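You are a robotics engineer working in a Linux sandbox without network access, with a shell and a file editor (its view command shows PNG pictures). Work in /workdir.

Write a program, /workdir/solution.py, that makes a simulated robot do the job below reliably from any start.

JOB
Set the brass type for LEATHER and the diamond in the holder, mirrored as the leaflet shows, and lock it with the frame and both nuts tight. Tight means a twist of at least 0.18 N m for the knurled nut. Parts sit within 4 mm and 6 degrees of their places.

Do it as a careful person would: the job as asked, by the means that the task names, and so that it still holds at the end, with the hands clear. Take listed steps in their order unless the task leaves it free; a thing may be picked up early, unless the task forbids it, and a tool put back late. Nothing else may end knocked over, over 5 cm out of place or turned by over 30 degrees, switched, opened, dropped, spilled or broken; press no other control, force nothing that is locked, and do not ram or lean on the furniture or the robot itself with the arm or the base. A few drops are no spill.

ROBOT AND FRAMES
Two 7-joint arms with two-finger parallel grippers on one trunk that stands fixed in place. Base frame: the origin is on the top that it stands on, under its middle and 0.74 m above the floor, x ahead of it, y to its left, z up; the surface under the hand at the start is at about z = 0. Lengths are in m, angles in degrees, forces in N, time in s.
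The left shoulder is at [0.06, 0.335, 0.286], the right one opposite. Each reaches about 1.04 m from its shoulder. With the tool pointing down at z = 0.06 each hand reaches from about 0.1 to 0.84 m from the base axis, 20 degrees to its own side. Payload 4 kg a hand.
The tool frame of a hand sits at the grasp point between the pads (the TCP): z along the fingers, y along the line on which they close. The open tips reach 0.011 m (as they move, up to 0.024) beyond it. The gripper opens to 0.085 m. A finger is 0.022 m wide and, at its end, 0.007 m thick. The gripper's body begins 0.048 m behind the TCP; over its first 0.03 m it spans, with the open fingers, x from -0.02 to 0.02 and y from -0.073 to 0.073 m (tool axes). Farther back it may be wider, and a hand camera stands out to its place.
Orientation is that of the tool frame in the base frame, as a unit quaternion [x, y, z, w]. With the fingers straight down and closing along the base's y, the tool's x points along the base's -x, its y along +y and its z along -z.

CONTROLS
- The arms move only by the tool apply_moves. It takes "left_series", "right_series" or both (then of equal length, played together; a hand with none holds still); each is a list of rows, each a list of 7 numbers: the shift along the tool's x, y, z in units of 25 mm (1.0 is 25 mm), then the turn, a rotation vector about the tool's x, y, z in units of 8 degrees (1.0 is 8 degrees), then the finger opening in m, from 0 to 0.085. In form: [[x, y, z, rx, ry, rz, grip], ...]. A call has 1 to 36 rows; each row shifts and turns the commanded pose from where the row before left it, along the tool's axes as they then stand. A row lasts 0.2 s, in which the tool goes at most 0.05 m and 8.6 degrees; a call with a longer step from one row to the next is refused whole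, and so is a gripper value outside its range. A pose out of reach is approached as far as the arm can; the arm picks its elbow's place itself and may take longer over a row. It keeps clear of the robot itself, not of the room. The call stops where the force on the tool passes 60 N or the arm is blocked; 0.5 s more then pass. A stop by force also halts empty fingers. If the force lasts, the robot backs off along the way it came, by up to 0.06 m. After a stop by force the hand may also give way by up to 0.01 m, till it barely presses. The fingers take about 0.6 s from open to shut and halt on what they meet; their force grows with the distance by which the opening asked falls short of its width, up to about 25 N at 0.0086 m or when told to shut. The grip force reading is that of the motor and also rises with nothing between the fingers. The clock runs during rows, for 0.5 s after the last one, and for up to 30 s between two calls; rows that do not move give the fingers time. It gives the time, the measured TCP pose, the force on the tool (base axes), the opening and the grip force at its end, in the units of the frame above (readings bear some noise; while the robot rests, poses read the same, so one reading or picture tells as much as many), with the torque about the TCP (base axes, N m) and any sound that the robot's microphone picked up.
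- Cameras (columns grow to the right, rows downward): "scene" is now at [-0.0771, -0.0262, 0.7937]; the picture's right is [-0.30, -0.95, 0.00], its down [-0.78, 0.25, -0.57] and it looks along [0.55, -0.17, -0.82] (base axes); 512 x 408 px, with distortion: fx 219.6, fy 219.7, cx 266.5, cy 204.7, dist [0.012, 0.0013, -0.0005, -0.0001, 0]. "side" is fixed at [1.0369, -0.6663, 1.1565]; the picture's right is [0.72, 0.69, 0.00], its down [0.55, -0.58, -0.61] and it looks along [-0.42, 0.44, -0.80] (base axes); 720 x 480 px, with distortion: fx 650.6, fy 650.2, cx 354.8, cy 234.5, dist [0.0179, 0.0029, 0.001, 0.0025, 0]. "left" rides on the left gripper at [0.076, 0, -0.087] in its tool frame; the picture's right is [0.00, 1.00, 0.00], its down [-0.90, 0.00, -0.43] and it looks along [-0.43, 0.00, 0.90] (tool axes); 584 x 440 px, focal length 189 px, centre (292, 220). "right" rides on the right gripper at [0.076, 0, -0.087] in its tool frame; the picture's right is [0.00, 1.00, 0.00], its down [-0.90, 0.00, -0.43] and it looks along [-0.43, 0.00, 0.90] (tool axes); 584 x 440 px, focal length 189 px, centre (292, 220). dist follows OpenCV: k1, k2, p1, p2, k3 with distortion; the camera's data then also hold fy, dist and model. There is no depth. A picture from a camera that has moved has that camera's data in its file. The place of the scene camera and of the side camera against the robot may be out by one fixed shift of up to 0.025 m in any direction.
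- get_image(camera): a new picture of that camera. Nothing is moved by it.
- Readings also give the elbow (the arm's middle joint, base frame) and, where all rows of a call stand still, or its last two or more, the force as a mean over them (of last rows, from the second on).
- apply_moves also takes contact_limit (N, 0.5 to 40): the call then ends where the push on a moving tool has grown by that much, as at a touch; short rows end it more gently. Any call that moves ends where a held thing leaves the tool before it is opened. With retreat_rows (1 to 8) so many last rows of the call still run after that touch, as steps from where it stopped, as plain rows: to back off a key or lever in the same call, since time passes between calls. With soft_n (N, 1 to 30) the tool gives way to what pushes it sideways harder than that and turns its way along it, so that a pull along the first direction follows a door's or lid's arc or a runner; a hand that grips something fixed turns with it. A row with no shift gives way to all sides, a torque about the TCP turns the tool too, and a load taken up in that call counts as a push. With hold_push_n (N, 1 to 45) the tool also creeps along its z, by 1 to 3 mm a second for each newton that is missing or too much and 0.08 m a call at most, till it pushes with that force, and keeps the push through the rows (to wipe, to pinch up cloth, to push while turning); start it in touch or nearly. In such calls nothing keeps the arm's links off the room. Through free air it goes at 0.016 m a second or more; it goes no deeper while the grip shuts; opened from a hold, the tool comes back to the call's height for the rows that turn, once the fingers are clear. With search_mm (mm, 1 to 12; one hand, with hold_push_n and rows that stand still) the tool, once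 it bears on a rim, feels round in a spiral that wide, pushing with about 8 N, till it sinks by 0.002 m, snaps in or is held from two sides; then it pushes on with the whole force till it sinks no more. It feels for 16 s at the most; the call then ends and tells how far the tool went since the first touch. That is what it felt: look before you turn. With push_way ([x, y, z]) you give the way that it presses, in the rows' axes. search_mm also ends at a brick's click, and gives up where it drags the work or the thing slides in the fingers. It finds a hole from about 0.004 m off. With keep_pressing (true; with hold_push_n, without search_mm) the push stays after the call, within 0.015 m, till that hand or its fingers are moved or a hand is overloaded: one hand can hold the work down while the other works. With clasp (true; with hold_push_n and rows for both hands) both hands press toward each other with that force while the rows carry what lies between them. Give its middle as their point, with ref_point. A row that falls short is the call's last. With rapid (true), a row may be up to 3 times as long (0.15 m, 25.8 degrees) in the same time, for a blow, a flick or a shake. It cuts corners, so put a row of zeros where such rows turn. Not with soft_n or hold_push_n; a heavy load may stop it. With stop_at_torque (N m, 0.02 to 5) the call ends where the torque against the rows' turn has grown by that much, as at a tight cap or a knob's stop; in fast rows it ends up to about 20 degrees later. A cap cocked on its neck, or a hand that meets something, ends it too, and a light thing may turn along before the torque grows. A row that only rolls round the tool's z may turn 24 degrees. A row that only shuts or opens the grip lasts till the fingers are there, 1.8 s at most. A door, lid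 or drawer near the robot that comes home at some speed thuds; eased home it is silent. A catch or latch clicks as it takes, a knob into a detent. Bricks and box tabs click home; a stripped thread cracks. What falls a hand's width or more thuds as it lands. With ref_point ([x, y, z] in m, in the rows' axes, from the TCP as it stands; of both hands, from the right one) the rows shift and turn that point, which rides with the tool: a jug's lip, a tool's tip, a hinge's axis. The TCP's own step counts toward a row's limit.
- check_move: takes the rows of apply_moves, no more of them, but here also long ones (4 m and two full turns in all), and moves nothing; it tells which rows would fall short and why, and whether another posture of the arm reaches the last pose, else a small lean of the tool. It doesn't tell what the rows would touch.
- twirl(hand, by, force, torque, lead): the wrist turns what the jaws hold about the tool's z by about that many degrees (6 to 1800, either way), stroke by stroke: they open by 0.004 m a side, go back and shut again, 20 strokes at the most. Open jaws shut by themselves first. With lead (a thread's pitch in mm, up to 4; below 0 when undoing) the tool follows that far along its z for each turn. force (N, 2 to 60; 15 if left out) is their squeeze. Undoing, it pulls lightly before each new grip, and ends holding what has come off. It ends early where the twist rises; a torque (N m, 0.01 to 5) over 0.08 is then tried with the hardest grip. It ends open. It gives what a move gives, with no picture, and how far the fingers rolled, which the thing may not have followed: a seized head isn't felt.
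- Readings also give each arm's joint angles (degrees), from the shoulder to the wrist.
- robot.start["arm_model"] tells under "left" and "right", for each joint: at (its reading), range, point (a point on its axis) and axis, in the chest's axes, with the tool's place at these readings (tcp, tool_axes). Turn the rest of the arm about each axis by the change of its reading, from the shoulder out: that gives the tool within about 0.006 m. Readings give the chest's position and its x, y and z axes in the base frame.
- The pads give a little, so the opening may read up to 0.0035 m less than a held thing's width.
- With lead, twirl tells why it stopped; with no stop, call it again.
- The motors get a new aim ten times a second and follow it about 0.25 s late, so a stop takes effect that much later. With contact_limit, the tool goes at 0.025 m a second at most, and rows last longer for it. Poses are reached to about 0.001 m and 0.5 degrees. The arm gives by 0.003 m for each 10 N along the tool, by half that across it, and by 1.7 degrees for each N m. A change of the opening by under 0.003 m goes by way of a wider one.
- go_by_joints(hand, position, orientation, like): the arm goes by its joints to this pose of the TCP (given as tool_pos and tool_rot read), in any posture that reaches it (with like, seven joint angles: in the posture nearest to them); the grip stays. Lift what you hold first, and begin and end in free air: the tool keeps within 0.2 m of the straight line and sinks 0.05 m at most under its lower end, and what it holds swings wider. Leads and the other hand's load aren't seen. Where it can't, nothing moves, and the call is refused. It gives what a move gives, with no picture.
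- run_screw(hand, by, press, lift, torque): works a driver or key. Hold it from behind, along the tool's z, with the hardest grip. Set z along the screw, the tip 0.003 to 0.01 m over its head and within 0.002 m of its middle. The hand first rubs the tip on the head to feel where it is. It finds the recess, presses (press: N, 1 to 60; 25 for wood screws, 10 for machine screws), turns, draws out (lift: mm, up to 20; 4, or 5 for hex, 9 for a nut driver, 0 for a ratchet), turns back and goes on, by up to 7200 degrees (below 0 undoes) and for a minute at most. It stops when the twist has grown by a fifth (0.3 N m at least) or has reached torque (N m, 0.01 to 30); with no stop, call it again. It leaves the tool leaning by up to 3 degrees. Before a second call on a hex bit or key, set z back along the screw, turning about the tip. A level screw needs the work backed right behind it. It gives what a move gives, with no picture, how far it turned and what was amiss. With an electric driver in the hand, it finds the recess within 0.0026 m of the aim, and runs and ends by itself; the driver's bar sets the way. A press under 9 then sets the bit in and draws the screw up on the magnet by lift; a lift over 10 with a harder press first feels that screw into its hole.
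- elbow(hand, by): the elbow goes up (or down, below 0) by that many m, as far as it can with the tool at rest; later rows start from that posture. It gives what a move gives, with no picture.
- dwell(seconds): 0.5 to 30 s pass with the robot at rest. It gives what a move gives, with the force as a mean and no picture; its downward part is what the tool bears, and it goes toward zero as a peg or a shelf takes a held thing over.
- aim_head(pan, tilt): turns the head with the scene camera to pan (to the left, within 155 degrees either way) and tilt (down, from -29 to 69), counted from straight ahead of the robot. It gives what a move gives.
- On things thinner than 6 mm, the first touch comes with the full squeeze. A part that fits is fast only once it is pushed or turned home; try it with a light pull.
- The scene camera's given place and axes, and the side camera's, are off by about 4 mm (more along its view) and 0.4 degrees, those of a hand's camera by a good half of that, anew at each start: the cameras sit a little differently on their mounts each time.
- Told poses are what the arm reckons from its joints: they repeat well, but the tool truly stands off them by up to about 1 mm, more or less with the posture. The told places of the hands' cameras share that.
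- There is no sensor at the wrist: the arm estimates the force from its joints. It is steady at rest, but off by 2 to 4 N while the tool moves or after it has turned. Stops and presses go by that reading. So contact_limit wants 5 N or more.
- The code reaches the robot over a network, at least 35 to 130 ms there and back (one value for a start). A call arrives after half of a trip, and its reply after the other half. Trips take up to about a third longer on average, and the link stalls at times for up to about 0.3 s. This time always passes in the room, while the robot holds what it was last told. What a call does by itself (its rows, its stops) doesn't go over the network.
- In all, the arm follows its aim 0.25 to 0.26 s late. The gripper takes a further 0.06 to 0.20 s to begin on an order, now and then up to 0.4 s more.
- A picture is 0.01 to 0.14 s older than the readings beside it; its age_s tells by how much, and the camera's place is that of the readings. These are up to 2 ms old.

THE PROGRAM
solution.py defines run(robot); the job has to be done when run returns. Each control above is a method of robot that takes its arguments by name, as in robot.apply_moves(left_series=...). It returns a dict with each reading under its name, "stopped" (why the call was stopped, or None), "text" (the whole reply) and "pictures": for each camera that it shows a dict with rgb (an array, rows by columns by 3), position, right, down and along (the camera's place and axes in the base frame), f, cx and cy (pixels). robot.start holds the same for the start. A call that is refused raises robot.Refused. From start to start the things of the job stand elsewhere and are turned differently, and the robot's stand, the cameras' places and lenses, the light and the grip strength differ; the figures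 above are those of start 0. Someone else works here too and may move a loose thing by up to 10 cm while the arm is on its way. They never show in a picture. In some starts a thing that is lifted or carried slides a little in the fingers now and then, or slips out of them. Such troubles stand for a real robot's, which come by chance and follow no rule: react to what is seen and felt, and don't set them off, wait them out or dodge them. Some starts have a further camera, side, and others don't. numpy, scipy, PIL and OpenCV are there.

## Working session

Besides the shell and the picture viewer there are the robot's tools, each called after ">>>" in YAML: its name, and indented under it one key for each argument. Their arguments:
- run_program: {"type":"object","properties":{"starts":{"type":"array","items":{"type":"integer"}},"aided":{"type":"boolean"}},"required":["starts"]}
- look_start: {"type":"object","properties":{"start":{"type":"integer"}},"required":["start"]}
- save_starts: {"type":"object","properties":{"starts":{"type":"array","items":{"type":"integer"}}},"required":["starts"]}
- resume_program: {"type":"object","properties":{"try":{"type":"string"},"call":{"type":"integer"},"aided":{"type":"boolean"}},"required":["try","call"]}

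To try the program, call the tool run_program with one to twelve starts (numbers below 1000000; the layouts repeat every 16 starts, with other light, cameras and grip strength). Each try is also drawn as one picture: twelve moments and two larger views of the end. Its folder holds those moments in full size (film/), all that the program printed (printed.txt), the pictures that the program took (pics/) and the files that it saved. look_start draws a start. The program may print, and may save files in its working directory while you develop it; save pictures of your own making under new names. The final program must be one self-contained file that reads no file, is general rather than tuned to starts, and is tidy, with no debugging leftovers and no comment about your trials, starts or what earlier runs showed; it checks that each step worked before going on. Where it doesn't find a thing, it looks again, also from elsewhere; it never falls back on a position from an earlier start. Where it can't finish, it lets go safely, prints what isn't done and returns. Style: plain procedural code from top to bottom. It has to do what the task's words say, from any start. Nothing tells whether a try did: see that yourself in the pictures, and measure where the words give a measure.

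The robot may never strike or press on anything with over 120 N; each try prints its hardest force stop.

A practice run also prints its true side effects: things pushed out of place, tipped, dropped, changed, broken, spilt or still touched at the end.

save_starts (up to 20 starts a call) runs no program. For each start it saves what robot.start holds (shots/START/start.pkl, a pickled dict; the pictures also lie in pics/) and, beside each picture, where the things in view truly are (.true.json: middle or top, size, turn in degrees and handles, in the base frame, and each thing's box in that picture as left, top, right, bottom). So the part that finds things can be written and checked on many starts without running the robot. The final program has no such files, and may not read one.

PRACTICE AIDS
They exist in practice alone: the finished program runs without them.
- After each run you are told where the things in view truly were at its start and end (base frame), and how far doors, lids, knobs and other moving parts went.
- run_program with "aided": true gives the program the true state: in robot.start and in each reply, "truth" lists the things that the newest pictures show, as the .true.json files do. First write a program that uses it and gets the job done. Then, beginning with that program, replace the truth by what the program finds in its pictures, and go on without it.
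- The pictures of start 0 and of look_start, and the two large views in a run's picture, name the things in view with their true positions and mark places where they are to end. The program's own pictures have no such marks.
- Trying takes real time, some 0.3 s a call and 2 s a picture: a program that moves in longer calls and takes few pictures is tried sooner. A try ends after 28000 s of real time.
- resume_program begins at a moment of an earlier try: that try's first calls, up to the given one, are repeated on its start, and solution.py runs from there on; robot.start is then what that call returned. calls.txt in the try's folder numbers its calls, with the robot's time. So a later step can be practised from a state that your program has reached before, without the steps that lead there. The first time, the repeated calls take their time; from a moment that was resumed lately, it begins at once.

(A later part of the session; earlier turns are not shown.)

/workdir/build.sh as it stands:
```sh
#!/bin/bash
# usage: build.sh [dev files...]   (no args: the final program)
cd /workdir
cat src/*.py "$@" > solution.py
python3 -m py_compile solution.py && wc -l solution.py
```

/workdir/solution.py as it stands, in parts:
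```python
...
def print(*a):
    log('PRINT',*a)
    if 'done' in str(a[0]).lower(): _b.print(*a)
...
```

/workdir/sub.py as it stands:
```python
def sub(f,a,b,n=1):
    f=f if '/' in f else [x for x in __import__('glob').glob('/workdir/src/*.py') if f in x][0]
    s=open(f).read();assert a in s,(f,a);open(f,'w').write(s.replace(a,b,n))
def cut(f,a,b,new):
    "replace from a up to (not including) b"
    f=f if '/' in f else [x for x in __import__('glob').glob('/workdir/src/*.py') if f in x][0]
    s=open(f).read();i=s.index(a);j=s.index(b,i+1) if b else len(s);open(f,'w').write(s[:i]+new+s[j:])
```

>>> run_program:
  starts: [153,154,155,156,157,158,159,160,161,162,163,164]
  aided: true

```text
start 153: the program ran to its end; ended at 1864 s after 844 calls; force stops 0; side effects: none; picture: runs/038_start153/film.png
truly, at the start (base frame, m): letter l type middle [0.328, -0.073, 0.008], turned 45.0 degrees; letter e type middle [0.435, 0.052, 0.012], turned -101.0 degrees; letter a type middle [0.193, 0.125, 0.012], turned 55.0 degrees; letter t type middle [0.363, 0.087, 0.012], turned -35.0 degrees; letter h type middle [0.098, -0.132, 0.021], turned 133.0 degrees; letter e type middle [0.381, -0.128, 0.012], turned -125.0 degrees; letter r type middle [0.479, -0.158, 0.012], turned 89.0 degrees; diamond type middle [0.476, 0.104, 0.012], turned 84.0 degrees; locking frame middle [0.805, -0.057, 0.024], turned 80.0 degrees; knurled nut middle [0.696, -0.053, 0.012], turned 95.0 degrees; knurled nut middle [0.886, -0.243, 0.012], turned -39.0 degrees; leaflet middle [0.479, 0.255, 0.133], turned 2.0 degrees; type board middle [0.196, -0.05, 0.005], turned -1.0 degrees; letter n type middle [0.168, -0.111, 0.021], turned -3.0 degrees; letter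 f type middle [0.118, -0.048, 0.021], turned 4.0 degrees
truly, at the end (base frame, m): letter l type middle [0.562, -0.042, 0.036], turned 0.0 degrees; letter e type middle [0.474, -0.042, 0.036], turned 0.0 degrees; letter a type middle [0.529, -0.042, 0.036], turned 0.0 degrees; letter t type middle [0.51, -0.042, 0.036], turned 0.0 degrees; letter h type middle [0.491, -0.042, 0.036], turned -180.0 degrees; letter e type middle [0.547, -0.042, 0.036], turned 0.0 degrees; letter r type middle [0.455, -0.042, 0.036], turned 0.0 degrees; diamond type middle [0.438, -0.042, 0.036], turned 0.0 degrees; locking frame middle [0.5, -0.041, 0.035], turned 0.0 degrees; knurled nut middle [0.395, -0.042, 0.048], turned 37.0 degrees; knurled nut middle [0.605, -0.042, 0.048], turned -119.0 degrees
Done: the type is set and locked.

start 154: the program ran to its end; ended at 2077 s after 922 calls; force stops 0; side effects: none; picture: runs/038_start154/film.png
truly, at the start (base frame, m): letter l type middle [0.449, 0.161, 0.012], turned -102.0 degrees; letter e type middle [0.745, 0.453, 0.021], turned -67.0 degrees; letter a type middle [0.51, 0.498, 0.012], turned 3.0 degrees; letter t type middle [0.595, 0.238, 0.012], turned 106.0 degrees; letter h type middle [0.533, 0.206, 0.012], turned -87.0 degrees; letter e type middle [0.47, 0.631, 0.012], turned -52.0 degrees; letter r type middle [0.382, 0.431, 0.012], turned 23.0 degrees; diamond type middle [0.305, 0.319, 0.012], turned 43.0 degrees; locking frame middle [0.263, 0.036, 0.024], turned -39.0 degrees; knurled nut middle [0.083, -0.076, 0.012], turned -169.0 degrees; knurled nut middle [0.111, 0.127, 0.012], turned 19.0 degrees; frame rest middle [0.238, 0.005, 0.011], turned -129.0 degrees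; letter n type middle [0.63, 0.49, 0.021], turned -133.0 degrees; leaflet middle [0.686, 0.11, 0.133], turned -141.0 degrees
truly, at the end (base frame, m): letter l type middle [0.35, 0.198, 0.036], turned -135.0 degrees; letter e type middle [0.414, 0.261, 0.036], turned -135.0 degrees; letter a type middle [0.375, 0.222, 0.036], turned -135.0 degrees; letter t type middle [0.388, 0.236, 0.036], turned -135.0 degrees; letter h type middle [0.401, 0.248, 0.036], turned -135.0 degrees; letter e type middle [0.361, 0.209, 0.036], turned -135.0 degrees; letter r type middle [0.428, 0.275, 0.036], turned -135.0 degrees; diamond type middle [0.439, 0.287, 0.036], turned 45.0 degrees; locking frame middle [0.395, 0.242, 0.035], turned 45.0 degrees; knurled nut middle [0.32, 0.168, 0.048], turned 126.0 degrees; knurled nut middle [0.469, 0.316, 0.048], turned 58.0 degrees
Done: the type is set and locked.

start 155: the program ran to its end; ended at 1919 s after 881 calls; force stops 0; side effects: none; picture: runs/038_start155/film.png
truly, at the start (base frame, m): letter l type middle [0.583, 0.035, 0.012], turned 88.0 degrees; letter e type middle [0.598, 0.137, 0.012], turned -148.0 degrees; letter a type middle [0.101, 0.11, 0.01], turned -74.0 degrees; letter t type middle [0.356, -0.112, 0.012], turned -81.0 degrees; letter h type middle [0.08, -0.237, 0.012], turned -146.0 degrees; letter e type middle [0.488, 0.132, 0.012], turned 155.0 degrees; letter r type middle [0.266, 0.208, 0.012], turned 24.0 degrees; diamond type middle [0.275, -0.124, 0.006], turned -68.0 degrees; locking frame middle [0.807, -0.006, 0.024], turned 74.0 degrees; knurled nut middle [0.665, 0.136, 0.012], turned -103.0 degrees; knurled nut middle [0.908, -0.061, 0.021], turned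 -146.0 degrees; leaflet middle [0.57, 0.316, 0.133], turned 3.0 degrees; type board middle [0.194, -0.007, 0.005], turned 1.0 degrees
truly, at the end (base frame, m): letter l type middle [0.563, -0.043, 0.036], turned 0.0 degrees; letter e type middle [0.547, -0.043, 0.036], turned 0.0 degrees; letter a type middle [0.529, -0.042, 0.036], turned 0.0 degrees; letter t type middle [0.51, -0.043, 0.036], turned 0.0 degrees; letter h type middle [0.492, -0.042, 0.036], turned -180.0 degrees; letter e type middle [0.475, -0.043, 0.036], turned 0.0 degrees; letter r type middle [0.456, -0.043, 0.036], turned 0.0 degrees; diamond type middle [0.44, -0.042, 0.036], turned -180.0 degrees; locking frame middle [0.501, -0.043, 0.035], turned 0.0 degrees; knurled nut middle [0.605, -0.042, 0.048], turned 58.0 degrees; knurled nut middle [0.395, -0.042, 0.048], turned 159.0 degrees
Done: the type is set and locked.

start 156: the program ran to its end; ended at 1625 s after 684 calls; force stops 0; side effects: none; picture: runs/038_start156/film.png
truly, at the start (base frame, m): letter l type middle [0.208, 0.036, 0.021], turned -49.0 degrees; letter e type middle [0.464, -0.126, 0.012], turned -57.0 degrees; letter a type middle [0.486, 0.071, 0.012], turned 35.0 degrees; letter t type middle [0.435, 0.091, 0.012], turned 107.0 degrees; letter h type middle [0.387, 0.079, 0.012], turned -11.0 degrees; letter e type middle [0.194, 0.237, 0.012], turned 179.0 degrees; letter r type middle [0.402, -0.153, 0.012], turned 60.0 degrees; diamond type middle [0.085, -0.232, 0.012], turned -83.0 degrees; locking frame middle [0.796, -0.039, 0.024], turned 64.0 degrees; knurled nut middle [0.629, 0.073, 0.012], turned 111.0 degrees; knurled nut middle [0.939, -0.028, 0.021],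 turned -129.0 degrees; leaflet middle [0.584, 0.267, 0.133], turned 2.0 degrees; letter n type middle [0.162, -0.092, 0.021], turned -1.0 degrees; type board middle [0.187, -0.03, 0.005], turned 1.0 degrees
truly, at the end (base frame, m): letter l type middle [0.562, -0.042, 0.036], turned 0.0 degrees; letter e type middle [0.547, -0.042, 0.036], turned 0.0 degrees; letter a type middle [0.529, -0.042, 0.036], turned 0.0 degrees; letter t type middle [0.51, -0.042, 0.036], turned 0.0 degrees; letter h type middle [0.492, -0.042, 0.036], turned 0.0 degrees; letter e type middle [0.475, -0.042, 0.036], turned 0.0 degrees; letter r type middle [0.456, -0.042, 0.036], turned 0.0 degrees; diamond type middle [0.439, -0.042, 0.036], turned 0.0 degrees; locking frame middle [0.5, -0.042, 0.035], turned 0.0 degrees; knurled nut middle [0.395, -0.042, 0.048], turned 20.0 degrees; knurled nut middle [0.605, -0.042, 0.048], turned -67.0 degrees
Done: the type is set and locked.

start 157: the program ran to its end; ended at 1673 s after 748 calls; force stops 0; side effects: none; picture: runs/038_start157/film.png
truly, at the start (base frame, m): letter l type middle [0.349, 0.068, 0.012], turned 174.0 degrees; letter e type middle [0.102, 0.071, 0.021], turned 35.0 degrees; letter a type middle [0.226, 0.18, 0.012], turned 106.0 degrees; letter t type middle [0.39, -0.149, 0.012], turned 113.0 degrees; letter h type middle [0.296, 0.066, 0.021], turned -155.0 degrees; letter e type middle [0.414, 0.038, 0.012], turned -50.0 degrees; letter r type middle [0.166, -0.142, 0.012], turned -18.0 degrees; diamond type middle [0.252, -0.176, 0.012], turned -99.0 degrees; locking frame middle [0.758, -0.024, 0.024], turned 88.0 degrees; knurled nut middle [0.486, 0.076, 0.012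], turned -6.0 degrees; knurled nut middle [0.625, -0.151, 0.012], turned -37.0 degrees; leaflet middle [0.48, 0.306, 0.133], turned 2.0 degrees; type board middle [0.2, -0.012, 0.005], turned 0.0 degrees
truly, at the end (base frame, m): letter l type middle [0.562, -0.043, 0.036], turned 0.0 degrees; letter e type middle [0.547, -0.043, 0.036], turned 0.0 degrees; letter a type middle [0.529, -0.043, 0.036], turned 0.0 degrees; letter t type middle [0.51, -0.043, 0.036], turned 0.0 degrees; letter h type middle [0.492, -0.043, 0.036], turned 180.0 degrees; letter e type middle [0.475, -0.043, 0.036], turned 0.0 degrees; letter r type middle [0.456, -0.043, 0.036], turned 0.0 degrees; diamond type middle [0.438, -0.043, 0.036], turned 180.0 degrees; locking frame middle [0.501, -0.043, 0.035], turned 0.0 degrees; knurled nut middle [0.605, -0.042, 0.048], turned -10.0 degrees; knurled nut middle [0.395, -0.042, 0.048], turned -64.0 degrees
Done: the type is set and locked.

start 158: the program ran to its end; ended at 1222 s after 493 calls; force stops 0; side effects: none; picture: runs/038_start158/film.png
truly, at the start (base frame, m): letter l type middle [0.21, 0.151, 0.012], turned -32.0 degrees; letter e type middle [0.21, -0.225, 0.012], turned 90.0 degrees; letter a type middle [0.386, 0.101, 0.012], turned -14.0 degrees; letter t type middle [0.367, 0.037, 0.012], turned -1.0 degrees; letter h type middle [0.301, -0.012, 0.021], turned 118.0 degrees; letter e type middle [0.158, 0.017, 0.021], turned -62.0 degrees; letter r type middle [0.508, 0.086, 0.012], turned -63.0 degrees; diamond type middle [0.463, 0.075, 0.012], turned 85.0 degrees; locking frame middle [0.773, 0.039, 0.024], turned 78.0 degrees; knurled nut middle [0.624, -0.182, 0.012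], turned -126.0 degrees; knurled nut middle [0.56, -0.132, 0.012], turned 141.0 degrees; leaflet middle [0.437, 0.291, 0.133], turned 2.0 degrees; letter n type middle [0.174, -0.074, 0.021], turned -2.0 degrees; type board middle [0.2, -0.012, 0.005], turned 0.0 degrees
truly, at the end (base frame, m): letter l type middle [0.562, -0.042, 0.036], turned 0.0 degrees; letter e type middle [0.475, -0.042, 0.036], turned 0.0 degrees; letter a type middle [0.529, -0.042, 0.036], turned 0.0 degrees; letter t type middle [0.51, -0.042, 0.036], turned 0.0 degrees; letter h type middle [0.492, -0.042, 0.036], turned 180.0 degrees; letter e type middle [0.547, -0.042, 0.036], turned 0.0 degrees; letter r type middle [0.456, -0.042, 0.036], turned 0.0 degrees; diamond type middle [0.437, -0.042, 0.036], turned -1.0 degrees; locking frame middle [0.501, -0.041, 0.035], turned 0.0 degrees; knurled nut middle [0.395, -0.042, 0.048], turned -158.0 degrees; knurled nut middle [0.605, -0.042, 0.048], turned 129.0 degrees
Done: the type is set and locked.

start 159: the program ran to its end; ended at 1803 s after 805 calls; force stops 0; side effects: none; picture: runs/038_start159/film.png
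truly, at the start (base frame, m): letter l type middle [0.458, -0.037, 0.012], turned 162.0 degrees; letter e type middle [0.41, 0.129, 0.012], turned -113.0 degrees; letter a type middle [0.533, -0.177, 0.012], turned -52.0 degrees; letter t type middle [0.364, -0.339, 0.012], turned -162.0 degrees; letter h type middle [0.153, -0.158, 0.012], turned -65.0 degrees; letter e type middle [0.015, 0.098, 0.012], turned -21.0 degrees; letter r type middle [0.323, 0.063, 0.012], turned 70.0 degrees; diamond type middle [0.359, -0.078, 0.012], turned -143.0 degrees; locking frame middle [0.609, -0.377, 0.024], turned 51.0 degrees; knurled nut middle [0.751, -0.548, 0.012], turned 157.0 degrees; knurled nut middle [0.533, -0.389, 0.021], turned -155.0 degrees; leaflet middle [0.623, -0.011, 0.133], turned -42.0 degrees; frame rest middle [0.641, -0.402, 0.011], turned -39.0 degrees; type board middle [0.204, -0.008, 0.005], turned -45.0 degrees
truly, at the end (base frame, m): letter l type middle [0.439, -0.286, 0.036], turned -45.0 degrees; letter e type middle [0.377, -0.224, 0.036], turned -45.0 degrees; letter a type middle [0.415, -0.262, 0.036], turned -45.0 degrees; letter t type middle [0.402, -0.249, 0.036], turned -45.0 degrees; letter h type middle [0.389, -0.236, 0.036], turned -45.0 degrees; letter e type middle [0.428, -0.275, 0.036], turned -45.0 degrees; letter r type middle [0.364, -0.21, 0.036], turned -45.0 degrees; diamond type middle [0.352, -0.198, 0.036], turned 135.0 degrees; locking frame middle [0.396, -0.242, 0.035], turned 135.0 degrees; knurled nut middle [0.32, -0.168, 0.048], turned -98.0 degrees; knurled nut middle [0.469, -0.316, 0.048], turned -104.0 degrees
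Done: the type is set and locked.

start 160: the program ran to its end; ended at 1518 s after 649 calls; force stops 0; side effects: none; picture: runs/038_start160/film.png
truly, at the start (base frame, m): letter l type middle [0.457, 0.032, 0.012], turned -116.0 degrees; letter e type middle [0.267, -0.296, 0.012], turned -114.0 degrees; letter a type middle [0.164, 0.033, 0.021], turned -6.0 degrees; letter t type middle [0.472, -0.179, 0.012], turned 156.0 degrees; letter h type middle [0.49, -0.122, 0.012], turned -7.0 degrees; letter e type middle [0.228, 0.167, 0.012], turned -50.0 degrees; letter r type middle [0.316, -0.138, 0.012], turned -178.0 degrees; diamond type middle [0.389, 0.099, 0.012], turned 61.0 degrees; locking frame middle [0.806, -0.092, 0.024], turned 98.0 degrees; knurled nut middle [0.665, 0.058, 0.012], turned 111.0 degrees; knurled nut middle [0.903, 0.013, 0.021], turned 6.0 degrees; type board middle [0.2, -0.012, 0.005], turned 0.0 degrees; leaflet middle [0.618, 0.264, 0.133], turned -7.0 degrees; letter n type middle [0.174, -0.074, 0.021], turned -2.0 degrees; letter f type middle [0.122, -0.012, 0.021], turned 5.0 degrees
truly, at the end (base frame, m): letter l type middle [0.562, -0.042, 0.036], turned 0.0 degrees; letter e type middle [0.547, -0.042, 0.036], turned 0.0 degrees; letter a type middle [0.529, -0.042, 0.036], turned 0.0 degrees; letter t type middle [0.51, -0.042, 0.036], turned 0.0 degrees; letter h type middle [0.492, -0.042, 0.036], turned 0.0 degrees; letter e type middle [0.475, -0.042, 0.036], turned -1.0 degrees; letter r type middle [0.456, -0.042, 0.036], turned -1.0 degrees; diamond type middle [0.439, -0.042, 0.036], turned 179.0 degrees; locking frame middle [0.501, -0.042, 0.035], turned -180.0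 degrees; knurled nut middle [0.605, -0.042, 0.048], turned 77.0 degrees; knurled nut middle [0.395, -0.042, 0.048], turned -4.0 degrees
Done: the type is set and locked.

start 161: the program ran to its end; ended at 1738 s after 800 calls; force stops 0; side effects: none; picture: runs/038_start161/film.png
truly, at the start (base frame, m): letter l type middle [0.303, -0.009, 0.021], turned 22.0 degrees; letter e type middle [0.126, -0.105, 0.021], turned -82.0 degrees; letter a type middle [0.551, 0.053, 0.012], turned 99.0 degrees; letter t type middle [0.12, 0.102, 0.012], turned -89.0 degrees; letter h type middle [0.347, -0.106, 0.012], turned -73.0 degrees; letter e type middle [0.52, -0.188, 0.012], turned 54.0 degrees; letter r type middle [0.551, -0.133, 0.012], turned 77.0 degrees; diamond type middle [0.421, 0.07, 0.012], turned 121.0 degrees; locking frame middle [0.735, 0.045, 0.024], turned 82.0 degrees; knurled nut middle [0.786, -0.02, 0.021], turned -151.0 degrees; knurled nut middle [0.949, -0.108, 0.012], turned 107.0 degrees; leaflet middle [0.48, 0.316, 0.133], turned -2.0 degrees; type board middle [0.203, -0.05, 0.005], turned 1.0 degrees; letter n type middle [0.177, -0.112, 0.021], turned -1.0 degrees; letter f type middle [0.125, -0.05, 0.021], turned 6.0 degrees
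truly, at the end (base frame, m): letter l type middle [0.562, -0.042, 0.036], turned 0.0 degrees; letter e type middle [0.475, -0.042, 0.036], turned 0.0 degrees; letter a type middle [0.529, -0.042, 0.036], turned 0.0 degrees; letter t type middle [0.51, -0.042, 0.036], turned 0.0 degrees; letter h type middle [0.492, -0.042, 0.036], turned 0.0 degrees; letter e type middle [0.547, -0.042, 0.036], turned 0.0 degrees; letter r type middle [0.456, -0.042, 0.036], turned 0.0 degrees; diamond type middle [0.438, -0.042, 0.036], turned 180.0 degrees; locking frame middle [0.5, -0.041, 0.035], turned 180.0 degrees; knurled nut middle [0.395, -0.042, 0.048], turned -142.0 degrees; knurled nut middle [0.605, -0.042, 0.048], turned -79.0 degrees
Done: the type is set and locked.

start 162: the program ran to its end; ended at 1570 s after 636 calls; force stops 0; side effects: none; picture: runs/038_start162/film.png
truly, at the start (base frame, m): letter l type middle [0.01, -0.125, 0.012], turned -74.0 degrees; letter e type middle [0.412, 0.099, 0.012], turned 151.0 degrees; letter a type middle [0.176, 0.213, 0.012], turned -110.0 degrees; letter t type middle [0.16, -0.198, 0.012], turned -95.0 degrees; letter h type middle [0.217, 0.134, 0.012], turned -167.0 degrees; letter e type middle [0.175, 0.034, 0.021], turned 156.0 degrees; letter r type middle [0.09, 0.032, 0.021], turned -105.0 degrees; diamond type middle [0.506, 0.122, 0.012], turned 97.0 degrees; locking frame middle [0.802, -0.08, 0.024], turned 101.0 degrees; knurled nut middle [0.558, 0.158, 0.012], turned 17.0 degrees; knurled nut middle [0.559, 0.08, 0.012], turned -144.0 degrees; leaflet middle [0.49, 0.311, 0.133], turned 2.0 degrees; letter n type middle [0.169, -0.082, 0.021], turned 0.0 degrees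; type board middle [0.193, -0.019, 0.005], turned 2.0 degrees
truly, at the end (base frame, m): letter l type middle [0.562, -0.042, 0.036], turned 0.0 degrees; letter e type middle [0.474, -0.042, 0.036], turned 0.0 degrees; letter a type middle [0.529, -0.042, 0.036], turned 0.0 degrees; letter t type middle [0.51, -0.042, 0.036], turned 0.0 degrees; letter h type middle [0.492, -0.042, 0.036], turned 180.0 degrees; letter e type middle [0.547, -0.042, 0.036], turned 0.0 degrees; letter r type middle [0.456, -0.042, 0.036], turned 0.0 degrees; diamond type middle [0.439, -0.042, 0.036], turned -180.0 degrees; locking frame middle [0.499, -0.043, 0.035], turned 180.0 degrees; knurled nut middle [0.395, -0.042, 0.048], turned -67.0 degrees; knurled nut middle [0.605, -0.042, 0.048], turned -149.0 degrees
Done: the type is set and locked.

start 163: the program ran to its end; ended at 1596 s after 707 calls; force stops 0; side effects: none; picture: runs/038_start163/film.png
truly, at the start (base frame, m): letter l type middle [0.295, -0.209, 0.012], turned -19.0 degrees; letter e type middle [0.345, 0.054, 0.012], turned -155.0 degrees; letter a type middle [0.244, -0.203, 0.012], turned 21.0 degrees; letter t type middle [0.108, 0.08, 0.021], turned 65.0 degrees; letter h type middle [0.256, 0.158, 0.012], turned 138.0 degrees; letter e type middle [0.46, 0.111, 0.012], turned -82.0 degrees; letter r type middle [0.435, -0.163, 0.012], turned 143.0 degrees; diamond type middle [0.053, -0.124, 0.012], turned 161.0 degrees; locking frame middle [0.791, -0.005, 0.024], turned 101.0 degrees; knurled nut middle [0.594, 0.176, 0.012], turned -33.0 degrees; knurled nut middle [0.659, -0.171, 0.012], turned -69.0 degrees; leaflet middle [0.434, 0.323, 0.133], turned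 -3.0 degrees; type board middle [0.2, -0.012, 0.005], turned 0.0 degrees; letter n type middle [0.174, -0.074, 0.021], turned -2.0 degrees; letter f type middle [0.122, -0.012, 0.021], turned 5.0 degrees
truly, at the end (base frame, m): letter l type middle [0.562, -0.042, 0.036], turned 0.0 degrees; letter e type middle [0.547, -0.043, 0.036], turned 0.0 degrees; letter a type middle [0.529, -0.042, 0.036], turned 0.0 degrees; letter t type middle [0.51, -0.042, 0.036], turned 0.0 degrees; letter h type middle [0.492, -0.042, 0.036], turned 180.0 degrees; letter e type middle [0.475, -0.042, 0.036], turned 0.0 degrees; letter r type middle [0.456, -0.042, 0.036], turned 0.0 degrees; diamond type middle [0.438, -0.043, 0.036], turned 180.0 degrees; locking frame middle [0.5, -0.043, 0.035], turned 180.0 degrees; knurled nut middle [0.605, -0.042, 0.048], turned -105.0 degrees; knurled nut middle [0.395, -0.042, 0.048], turned -103.0 degrees
Done: the type is set and locked.

start 164: the program ran to its end; ended at 1840 s after 814 calls; force stops 0; side effects: none; picture: runs/038_start164/film.png
truly, at the start (base frame, m): letter l type middle [0.281, -0.131, 0.008], turned 63.0 degrees; letter e type middle [0.194, -0.171, 0.012], turned -127.0 degrees; letter a type middle [0.55, 0.034, 0.012], turned -147.0 degrees; letter t type middle [0.134, 0.046, 0.021], turned 114.0 degrees; letter h type middle [0.455, 0.096, 0.012], turned -77.0 degrees; letter e type middle [0.504, 0.101, 0.012], turned 23.0 degrees; letter r type middle [0.215, -0.236, 0.012], turned -59.0 degrees; diamond type middle [0.243, 0.19, 0.012], turned 78.0 degrees; locking frame middle [0.797, 0.028, 0.024], turned 57.0 degrees; knurled nut middle [0.518, -0.231, 0.012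], turned 14.0 degrees; knurled nut middle [0.797, -0.113, 0.021], turned -18.0 degrees; leaflet middle [0.568, 0.307, 0.133], turned -4.0 degrees; type board middle [0.2, -0.012, 0.005], turned 0.0 degrees
truly, at the end (base frame, m): letter l type middle [0.562, -0.042, 0.036], turned 0.0 degrees; letter e type middle [0.474, -0.042, 0.036], turned 0.0 degrees; letter a type middle [0.528, -0.042, 0.036], turned 0.0 degrees; letter t type middle [0.51, -0.042, 0.036], turned 0.0 degrees; letter h type middle [0.492, -0.042, 0.036], turned 0.0 degrees; letter e type middle [0.547, -0.042, 0.036], turned 0.0 degrees; letter r type middle [0.456, -0.042, 0.036], turned 0.0 degrees; diamond type middle [0.438, -0.042, 0.036], turned 0.0 degrees; locking frame middle [0.5, -0.042, 0.035], turned 0.0 degrees; knurled nut middle [0.395, -0.042, 0.048], turned 40.0 degrees; knurled nut middle [0.605, -0.042, 0.048], turned -143.0 degrees
Done: the type is set and locked.
```

```bash
cd /workdir; for d in runs/038_*; do echo "$d chaos $(grep -c CHAOS $d/log.txt) slip $(grep -c slipped $d/log.txt) stopped $(grep -c STOPPED $d/log.txt) refused $(grep -c refused $d/log.txt) takefail $(grep -c 'TAKE FAILED' $d/log.txt) insfail $(grep -c 'insert FAILED' $d/log.txt) | $(grep DELTA $d/log.txt | cut -d' ' -f3,5 | tr '\n' ';')"; done; grep -h SOUND runs/038_*/log.txt | cut -d' ' -f3- | cut -c1-80 | sed 's/[0-9.]\+/N/g' | sort | uniq -c | sort -rn | head
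```

```text
runs/038_start153 chaos 6 slip 6 stopped 0 refused 5 takefail 1 insfail 0 | 30 36;31 36.2;
runs/038_start154 chaos 6 slip 8 stopped 2 refused 4 takefail 1 insfail 1 | 22 20.6;26 20.8;
runs/038_start155 chaos 6 slip 6 stopped 0 refused 5 takefail 1 insfail 0 | 27 25.6;27 25.6;
runs/038_start156 chaos 4 slip 4 stopped 0 refused 3 takefail 0 insfail 0 | 33 36.4;33 36.8;
runs/038_start157 chaos 4 slip 6 stopped 2 refused 1 takefail 2 insfail 0 | 29 33.2;28 32.5;
runs/038_start158 chaos 4 slip 4 stopped 0 refused 1 takefail 0 insfail 0 | 33 45.1;34 44.5;
runs/038_start159 chaos 6 slip 6 stopped 0 refused 0 takefail 1 insfail 0 | 36 43.8;35 43.5;
runs/038_start160 chaos 4 slip 4 stopped 0 refused 1 takefail 1 insfail 0 | 33 40.1;33 39.3;
runs/038_start161 chaos 6 slip 6 stopped 0 refused 8 takefail 0 insfail 0 | 24 23.6;24 23.4;
runs/038_start162 chaos 4 slip 6 stopped 1 refused 0 takefail 1 insfail 0 | 31 38.7;33 38.3;
runs/038_start163 chaos 4 slip 7 stopped 3 refused 0 takefail 1 insfail 0 | 36 36.1;30 36.1;
runs/038_start164 chaos 6 slip 6 stopped 0 refused 7 takefail 0 insfail 0 | 31 35.1;31 34.9;
```

```bash
cd /workdir; ./build.sh; python3 -m pyflakes solution.py 2>&1 | head; python3 - <<'E'
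import ast,re,collections
s=open('/workdir/solution.py').read();t=ast.parse(s)
names=[n.name for n in t.body if isinstance(n,ast.FunctionDef)]
for n in t.body:
    if isinstance(n,ast.Assign):
        names+=[x.id for tg in n.targets for x in ast.walk(tg) if isinstance(x,ast.Name)]
print('unused',[n for n in names if len(re.findall(r'\b'+n+r'\b',s))<2])
print('dups',[n for n,c in collections.Counter(names).items() if c>1])
for f in ast.walk(t):
    if isinstance(f,ast.FunctionDef):
        used={x.id for x in ast.walk(f) if isinstance(x,ast.Name) and isinstance(x.ctx,ast.Load)}
        un=[a.arg for a in f.args.args if a.arg not in used]+[x.id for x in ast.walk(f) if isinstance(x,ast.Name) and isinstance(x.ctx,ast.Store) and x.id not in used and x.id!='_']
        if un: print(f.name,un)
E
grep -n -i "truth\|open(\|pickle\|debug\|trial\|start [0-9]\|earlier\|TODO" solution.py; grep -n "print(" solution.py; cat src/40_arms.py src/50_edges.py
```

```text
1769 solution.py
python3.13: No module named pyflakes
unused []
dups ['SHAPES', 'OUTLINES']
807:        trials = [(errors(values + size * step), size) for size in (0.6, 1.2, 2.4)]
808:        better, size = min(trials, key=lambda trial: trial[0] @ trial[0])
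1470:        print(f"The {NAMES[part.kind]} slipped out of the fingers.")
1759:        print("Nothing is done: the holder and the leaflet were not found.")
1764:        print("The robot refused a move:", refusal)
1769:    print("Not done: " + ", ".join(missing) if missing else "Done: the type is set and locked.")


# ---------------------------------------------------------------- the arms and what is in their way

SHOULDERS = {"left": np.array([0.06, 0.335, 0.2856]), "right": np.array([0.06, -0.335, 0.2856])}
JOINT_SIGNS = {"left": np.array([-1, 1, 1, 1, 1, 1, 1]), "right": np.array([1, 1, -1, 1, -1, 1, -1])}
JOINT_LOW = np.array([-160, -110, -140, 14, -140, -110, -165])
JOINT_HIGH = np.array([160, 110, 140, 139, 140, 110, 165])
JOINT_LEVERS = np.array([0.9, 0.9, 0.6, 0.6, 0.3, 0.35, 0.12])
UPPER_ARM, FOREARM, WRIST_TO_TCP = 0.4208, 0.3143, 0.3095
SWIVELS = np.arange(-70, 71, 10)
ARM_GAP, TRAVEL_GAP = 0.02, 0.015


def arm_pose(hand, joints):
    """The elbow, the wrist and the tool's pose for joint angles, or for an array of them."""
    angles = np.moveaxis(joints * JOINT_SIGNS[hand], -1, 0)
    axes = turn(Z, angles[0]) @ turn(Y, angles[1])
    elbow = SHOULDERS[hand] + UPPER_ARM * axes[..., 2]
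    axes = axes @ turn(Z, angles[2]) @ turn(Y, angles[3])
    wrist = elbow + FOREARM * axes[..., 2]
    axes = axes @ turn(Z, angles[4]) @ turn(Y, angles[5]) @ turn(Z, angles[6] + 180)
    return elbow, wrist, (wrist + WRIST_TO_TCP * axes[..., 2], axes)


def bearing(direction, sign):
    """The turns about z and then y that point the z axis along each direction."""
    return (np.degrees(np.arctan2(sign * direction[:, 1], sign * direction[:, 0])),
            sign * np.degrees(np.arccos(np.clip(direction[:, 2], -1, 1))))


def postures(hand, pose):
    """The joint angles for a tool pose, a row for each branch and swivel of the elbow, and which are usable."""
    span = pose[0] - WRIST_TO_TCP * pose[1][:, 2] - SHOULDERS[hand]
    length, along = np.linalg.norm(span), unit(span)
    up = unit(Z - along * along[2])
    foot = (UPPER_ARM ** 2 - FOREARM ** 2 + length ** 2) / (2 * length)
    upper = foot * along + np.sqrt(max(UPPER_ARM ** 2 - foot ** 2, 0)) * (turn(along, SWIVELS) @ up)
    branches = []
    for shoulder_sign, wrist_sign in itertools.product((1, -1), repeat=2):
        first, second = bearing(unit(upper), shoulder_sign)
        axes = turn(Z, first) @ turn(Y, second)
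        third, fourth = bearing(np.einsum("nji,nj->ni", axes, unit(span - upper)), 1)
        rest = np.swapaxes(axes @ turn(Z, third) @ turn(Y, fourth), 1, 2) @ pose[1]
        fifth, sixth = bearing(rest[:, :, 2], wrist_sign)
        seventh = np.degrees(np.arctan2(-wrist_sign * rest[:, 2, 1], wrist_sign * rest[:, 2, 0]))
        branches.append(np.stack([first, second, third, fourth, fifth, sixth, seventh], 1))
    joints = np.vstack(branches) * JOINT_SIGNS[hand]
    return joints, ((joints > JOINT_LOW) & (joints < JOINT_HIGH)).all(1)


def block(pose, low, high):
    """An obstacle: a box between two corners in the frame of a pose."""
    return place(pose, (np.array(low) + high) / 2), pose[1], (np.array(high) - low) / 2, 0.0


def rod(start, end, radius):
    """An obstacle: all that lies within a radius of a line."""
    start, end = np.array(start, float), np.array(end, float)
    axes = Rotation.align_vectors([end - start], [Z])[0].as_matrix()
    return (start + end) / 2, axes, Z * np.linalg.norm(end - start) / 2, radius


BASE = flat_pose(0, 0, 0, 0)
HEADROOM = block(BASE, (-3, -3, -1), (3, 3, 0.035))


def gaps(points, radii, obstacles):
    """For each group of balls (the last axis but one), the least distance to the obstacles."""
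    centres, axes, halves, roundings = (np.array(column, np.float32) for column in zip(*obstacles))
    inside = points.astype(np.float32) @ np.hstack(axes) - np.einsum("ni,nij->nj", centres, axes).ravel()
    x, y, z = np.moveaxis((np.abs(inside) - halves.ravel()).reshape(*points.shape[:-1], -1, 3), -1, 0)
    outside = np.sqrt(np.maximum(x, 0) ** 2 + np.maximum(y, 0) ** 2 + np.maximum(z, 0) ** 2)
    distance = outside + np.minimum(np.maximum(np.maximum(x, y), z), 0) - roundings
    return (distance.min(-1) - radii).min(-1)


def robot_obstacles(hand, other_joints):
    """The mast, the feet of both arms and the whole of the other arm."""
    other = OTHER[hand]
    elbow, wrist, tool = arm_pose(other, other_joints)
    return [rod((0, 0, -0.05), (0, 0, 0.02), 0.048), rod((0, 0, 0.09), (-0.2, 0, 0.8), 0.025),
            block(BASE, (-0.037, -0.037, 0), (0.037, 0.037, 0.085)),
            block(BASE, (-0.125, -0.027, 0.08), (0.075, 0.027, 0.11)), rod((-0.2, 0, 0.8), (-0.08, 0, 0.8), 0.09),
            rod(SHOULDERS[hand] * [1, 1, 0], SHOULDERS[hand], 0.052),
            rod(SHOULDERS[other] * [1, 1, 0], SHOULDERS[other], 0.065),
            rod(SHOULDERS[other], elbow, 0.07), rod(elbow, wrist, 0.065),
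            rod(wrist, place(tool, (0, 0, -0.1)), 0.06), block(tool, (-0.065, -0.08, -0.18), (0.105, 0.08, 0.025))]


def obstacles_for(job, hand, ignore=None, other_joints=None):
    """All that is in the way of an arm, the table first; the other arm counts as parked unless it is given."""
    parts = [block(part.pose, OUTLINES[part.kind].min(0), OUTLINES[part.kind].max(0))
             for part in job.parts if part is not ignore and not part.held]
    other_joints = job.parking[OTHER[hand]] if other_joints is None else other_joints
    return job.room + job.boards + parts + robot_obstacles(hand, other_joints)


def arm_gaps(hand, joints, obstacles):
    elbow, wrist, tool = arm_pose(hand, joints)
    links = [(SHOULDERS[hand], elbow, (0.45, 0.6, 0.75, 0.9, 1)), (elbow, wrist, (0.2, 0.4, 0.6, 0.8, 1)),
             (wrist, tool[0], (0.18, 0.36, 0.5))]
    points = np.stack([start + (end - start) * share for start, end, shares in links for share in shares], -2)
    return gaps(points, np.array([0.058] * 4 + [0.066] + [0.055] * 5 + [0.045] * 3), obstacles)


def hand_gaps(tool, balls, obstacles):
    return gaps(balls[:, :3] @ np.swapaxes(tool[1], -1, -2) + tool[0][..., None, :], balls[:, 3], obstacles)


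def best_posture(hand, now, poses, obstacles):
    """The (cost, joint angles) at the first pose from which the arm passes through the others, or None."""
    first, usable = postures(hand, poses[0])
    cost = np.tile(np.abs(SWIVELS), 4) / 40 + np.abs(first - now).max(1) / 100
    previous = first
    for pose in poses:
        joints, fits = postures(hand, pose)
        usable &= fits & (np.abs(joints - previous).max(1) < 45)
        if not usable.any():
            return None
        gap = arm_gaps(hand, joints[usable], obstacles)
        cost[usable] += 2 * ramp(gap, 0.07, ARM_GAP) / len(poses)
        cost += 3 * ramp(np.minimum(joints - JOINT_LOW, JOINT_HIGH - joints).min(1), 20, 0) / len(poses)
        cost += 2 * ramp(np.abs(joints[:, 5]), 25, 0) / len(poses)
        usable[usable] = gap > ARM_GAP
        previous = joints
    best = np.where(usable, cost, np.inf).argmin()
    return (cost[best], first[best]) if usable[best] else None


def exposure(job, hand, joints):
    """How high up, and how far out toward the table's edge, a held part would be in some postures."""
    where = local(job.holder, arm_pose(hand, joints)[2][0])
    return np.maximum(where[..., 2] - 0.12, 0) + np.maximum((np.abs(where[..., :2]) - [0.5, 0.22]).max(-1), 0)


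def find_route(job, hand, goal):
    """Postures, the goal last, between which the joints can turn evenly with nothing in the way, or None.

    A part is carried as low, and as far from the table's edge, as may be.
    """
    start, obstacles = joints_of(job, hand), obstacles_for(job, hand, None, joints_of(job, OTHER[hand]))
    balls = np.vstack([hand_balls(job.reading[hand + "_width"]), job.load[hand]])

    def room(joints):
        tool = arm_pose(hand, joints)[2]
        return np.stack([arm_gaps(hand, joints, obstacles), hand_gaps(tool, balls, obstacles),
                         hand_gaps(tool, balls, [HEADROOM])], -1)

    def free(first, second):
        way = np.linspace(first, second, int(np.radians(np.abs(second - first)) @ JOINT_LEVERS / 0.025) + 3)
        return (room(way[1::5]) > least).all() and (room(way) > least).all()

    def cost(first, second):
        turns = np.abs(second - first).max(-1)
        risk = exposure(job, hand, np.linspace(first, second, 6)).max(0) if len(job.load[hand]) else 0
        return turns + 20 * (turns > 0) + 600 * risk

    least = np.minimum(TRAVEL_GAP, room(np.array([start, goal])).min(0) - 0.003)
    if free(start, goal):
        return [goal]
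    draw = np.random.default_rng(0)
    vias = list(start + draw.uniform(0, 1, (150, 1)) * (goal - start)
                + draw.normal(0, 1, (150, 7)) * draw.uniform(3, 45, (150, 1)))
    for end, rise in itertools.product((start, (start + goal) / 2, goal), (0.03, 0.06, 0.1, 0.15, 0.3)):
        joints, usable = postures(hand, shifted(arm_pose(hand, end)[2], rise * Z))
        vias += sorted(joints[usable], key=lambda via: np.abs(via - end).sum())[:1]
    vias = np.clip(vias, JOINT_LOW, JOINT_HIGH)
    vias = vias[room(vias).min(1) > TRAVEL_GAP]
    leaving, arriving = vias[[free(start, via) for via in vias]], vias[[free(via, goal) for via in vias]]
    costs = cost(start, leaving)[:, None] + cost(leaving[:, None], arriving) + cost(arriving, goal)
    for row, column in zip(*np.unravel_index(np.argsort(costs.ravel())[:300], costs.shape)):
        if free(leaving[row], arriving[column]):
            return [leaving[row], arriving[column], goal]
    return None


# ---------------------------------------------------------------- fitting the holder and the frame by their edges

def edge_pixels(view, pose, edges):
    """Where a model's edge points fall, the direction across each edge, and which of them are plain to see."""
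    points, facing, drop = place(pose, edges[:, :3]), edges[:, 3:6] @ pose[1].T, edges[:, 6:]
    pixels = project(view, points)
    along = unit(project(view, points + 1e-4 * np.cross(pose[1][:, 2], facing)) - pixels)
    across = along[:, ::-1] * [1, -1]
    wall = np.abs(((project(view, points - drop * pose[1][:, 2]) - pixels) * across).sum(1))
    wall_shows = ((view["pose"][0] - points) * facing).sum(1) > 0
    clear = sample(view["free"].astype(np.float32), pixels[None] + np.multiply.outer([-4, 0, 4], across)).min(0) > 0.99
    return pixels, across, clear & (~wall_shows | (wall > 3))


def search_edges(view, pose, edges, reach):
    """The level pose, within reach mm of a guess, at which the model's edges meet the most contrast."""
    grey = cv2.GaussianBlur(np.log(view["rgb"].mean(2) + 30), (0, 0), 1.0)
    slope = np.dstack(np.gradient(grey)[::-1]) * view["free"][..., None]
    ticks = np.arange(-reach, reach + 0.1, 0.7) / 1000
    shifts = corners(ticks, ticks, [0]) @ pose[1].T
    best = (-1, pose)
    for yaw in np.arange(-reach, reach + 0.1, 1.2) / 3:
        turned = changed(pose, [5], yaw)
        across = edge_pixels(view, turned, edges)[1]
        contrast = sample(slope, project(view, place(turned, edges[:, :3]) + shifts[:, None]), (0, 0))
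        score = np.sqrt(np.minimum(np.abs((contrast * across).sum(2)), 0.12)).sum(1)
        best = max(best, (score.max(), shifted(turned, shifts[score.argmax()])), key=lambda pair: pair[0])
    return best[1]


def measure_edges(view, pose, edges, reach):
    """The model's edge points that show within reach pixels: (points, where they show, direction across)."""
    pixels, across, clear = edge_pixels(view, pose, edges)
    steps = np.arange(-reach - 0.75, reach + 0.76, 0.25)
    line = pixels[:, None] + steps[:, None] * across[:, None]
    smooth = cv2.GaussianBlur(view["rgb"], (0, 0), 0.6)
    profile = sum(sample(smooth, line + side * across[:, None, ::-1] * [1, -1]) for side in (-1.5, -0.5, 0.5, 1.5)) / 4
    contrast = np.linalg.norm(profile[:, 4:] - profile[:, :-4], axis=2)
    peak = contrast.argmax(1)
    weights = np.maximum(contrast - 0.6 * contrast.max(1, keepdims=True), 0)
    weights *= np.abs(np.arange(contrast.shape[1]) - peak[:, None]) <= 4
    offset = weights @ steps[2:-2] / (weights.sum(1) + 1e-9)
    found = clear & (contrast.max(1) > 8) & (peak > 0) & (peak < contrast.shape[1] - 1)
    return edges[found, :3], (pixels + offset[:, None] * across)[found], across[found], clear.sum()


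def edge_errors(view, pose, measured):
    return ((project(view, place(pose, measured[0])) - measured[1]) * measured[2]).sum(1)


def fit_edges(views, pose, edges, freedoms, reaches=(3, 2, 1.5)):
    """The pose that lays a model's edges on those in the views, and the share of them that agree."""
    for reach in reaches:
        measured = [measure_edges(view, pose, edges, reach) for view in views]

        def errors(values):
            moved = changed(pose, freedoms, values)
            return np.concatenate([edge_errors(view, moved, each) for view, each in zip(views, measured)]
                                  + [0.03 * values])

        fit = least_squares(errors, np.zeros(len(freedoms)), loss="cauchy", f_scale=reach / 5)
        pose = changed(pose, freedoms, fit.x)
    return pose, (np.abs(fit.fun[:-len(freedoms)]) < 0.6).sum() / max(sum(each[3] for each in measured), 30)


def fit_camera(views, holder):
    """The holder's pose and the error of the hand camera's mount, from several views of the holder."""
    guesses = [search_edges(view, holder, HOLDER_EDGES, 12) for view in views]
    guesses = [fit_edges([view], guess, HOLDER_EDGES, (0, 1, 2, 5))[0] for view, guess in zip(views, guesses)]
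    for reach in (2, 2, 1.5):
        measured = [measure_edges(view, guess, HOLDER_EDGES, reach) for view, guess in zip(views, guesses)]

        def errors(values):
            moved = changed(holder, ON_THE_LEVEL, values[:3])
            cameras = [dict(view, pose=changed(view["told"], ANY_WAY, values[3:])) for view in views]
            return np.concatenate([edge_errors(camera, moved, each) for camera, each in zip(cameras, measured)]
                                  + [values[3:] * np.repeat([0.1, 1.0], 3)])

        fit = least_squares(errors, np.zeros(9), loss="soft_l1", f_scale=0.3)
        for view in views:
            view["pose"] = changed(view["told"], ANY_WAY, fit.x[3:])
        guesses = [changed(holder, ON_THE_LEVEL, fit.x[:3])] * len(views)
    return guesses[0], fit.x[3:], (np.abs(fit.fun) < 0.7).sum() / max(sum(each[3] for each in measured), 100)


def slate_depth(view, pose):
    """How far each pixel lies inside the slate-coloured patch, its window filled, about a pose of the frame."""
    near = hull_mask(view, [place(pose, OUTLINES["frame"])], 25)
    patch = ((materials(view)["slate"] > 0.5) & view["free"] & near).astype(np.uint8)
    patch = cv2.morphologyEx(patch, cv2.MORPH_OPEN, np.ones((3, 3), np.uint8))
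    patch = cv2.morphologyEx(np.pad(patch, 40), cv2.MORPH_CLOSE, np.ones((61, 61), np.uint8))[40:-40, 40:-40]
    depth = cv2.distanceTransform(patch, cv2.DIST_L2, 0) - cv2.distanceTransform(1 - patch, cv2.DIST_L2, 0)
    return cv2.GaussianBlur(depth - 0.5 * np.sign(depth), (0, 0), 1)


def fit_outline(views, pose, freedoms):
    """The pose that lays the frame's outline on that of its colour in the views, and the share of it that agrees.

    The coloured patch may be a little narrower all round than the frame.
    """
    depths = [slate_depth(view, pose) for view in views]
    frees = [cv2.erode(view["free"].astype(np.float32), np.ones((7, 7)), borderValue=0) for view in views]
    for tolerance in (8, 2, 0.5):
        shown = [sample(free, project(view, place(pose, FRAME_RIMS))).min(0) > 0.99 for view, free in zip(views, frees)]

        def errors(values):
            rims = place(changed(pose, freedoms, values[1:]), FRAME_RIMS)
            inside = [map_coordinates(depth, project(view, rims).T[::-1], float, order=1, mode="nearest").min(1)[clear]
                      for view, depth, clear in zip(views, depths, shown)]
            return np.concatenate([np.concatenate(inside) + 1 - values[0], 3 * values[:1], 0.03 * values[1:]])

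        fit = least_squares(errors, np.zeros(len(freedoms) + 1), loss="cauchy", f_scale=tolerance)
        pose = changed(pose, freedoms, fit.x[1:])
    return pose, (np.abs(fit.fun[:-len(fit.x)]) < 1.2).sum() / max(np.sum(shown), 30)
```

```bash
cd /workdir; python3 - <<'E'
from sub import *
sub('55_brass','trials = [(errors','choices = [(errors')
sub('55_brass','min(trials, key=lambda trial: trial[0] @ trial[0])','min(choices, key=lambda choice: choice[0] @ choice[0])')
E
./build.sh; cp solution.py dev/solution_039.py; cp -r src dev/src_039; md5sum solution.py; tail -22 solution.py
```

```text
1769 solution.py
567fa42fdbd282aa1c617563d95ef549  solution.py
    for hand, part in itertools.product(job.hands, job.parts):
        if part.held and len(job.load[hand]):
            press_toward(job, hand, shifted(job.aim[hand], -job.aim[hand][0][2] * Z), 0.005)
            let_go(job, hand, part, job.reading[hand + "_width"] + BAR_PLAY)
    for hand in job.hands:
        park(job, hand)


def run(robot):
    job = start_job(robot)
    if not prepare(job):
        print("Nothing is done: the holder and the leaflet were not found.")
        return
    try:
        work(job)
    except robot.Refused as refusal:
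        print("The robot refused a move:", refusal)
    withdraw(job)
    done = seated(job)
    missing = ["setting the " + NAMES[kind] for kind, _ in SEATS[len(done):]]
    missing += ["tightening a nut" for part in done if part.kind == "nut" and not part.tight]
    print("Not done: " + ", ".join(missing) if missing else "Done: the type is set and locked.")
```

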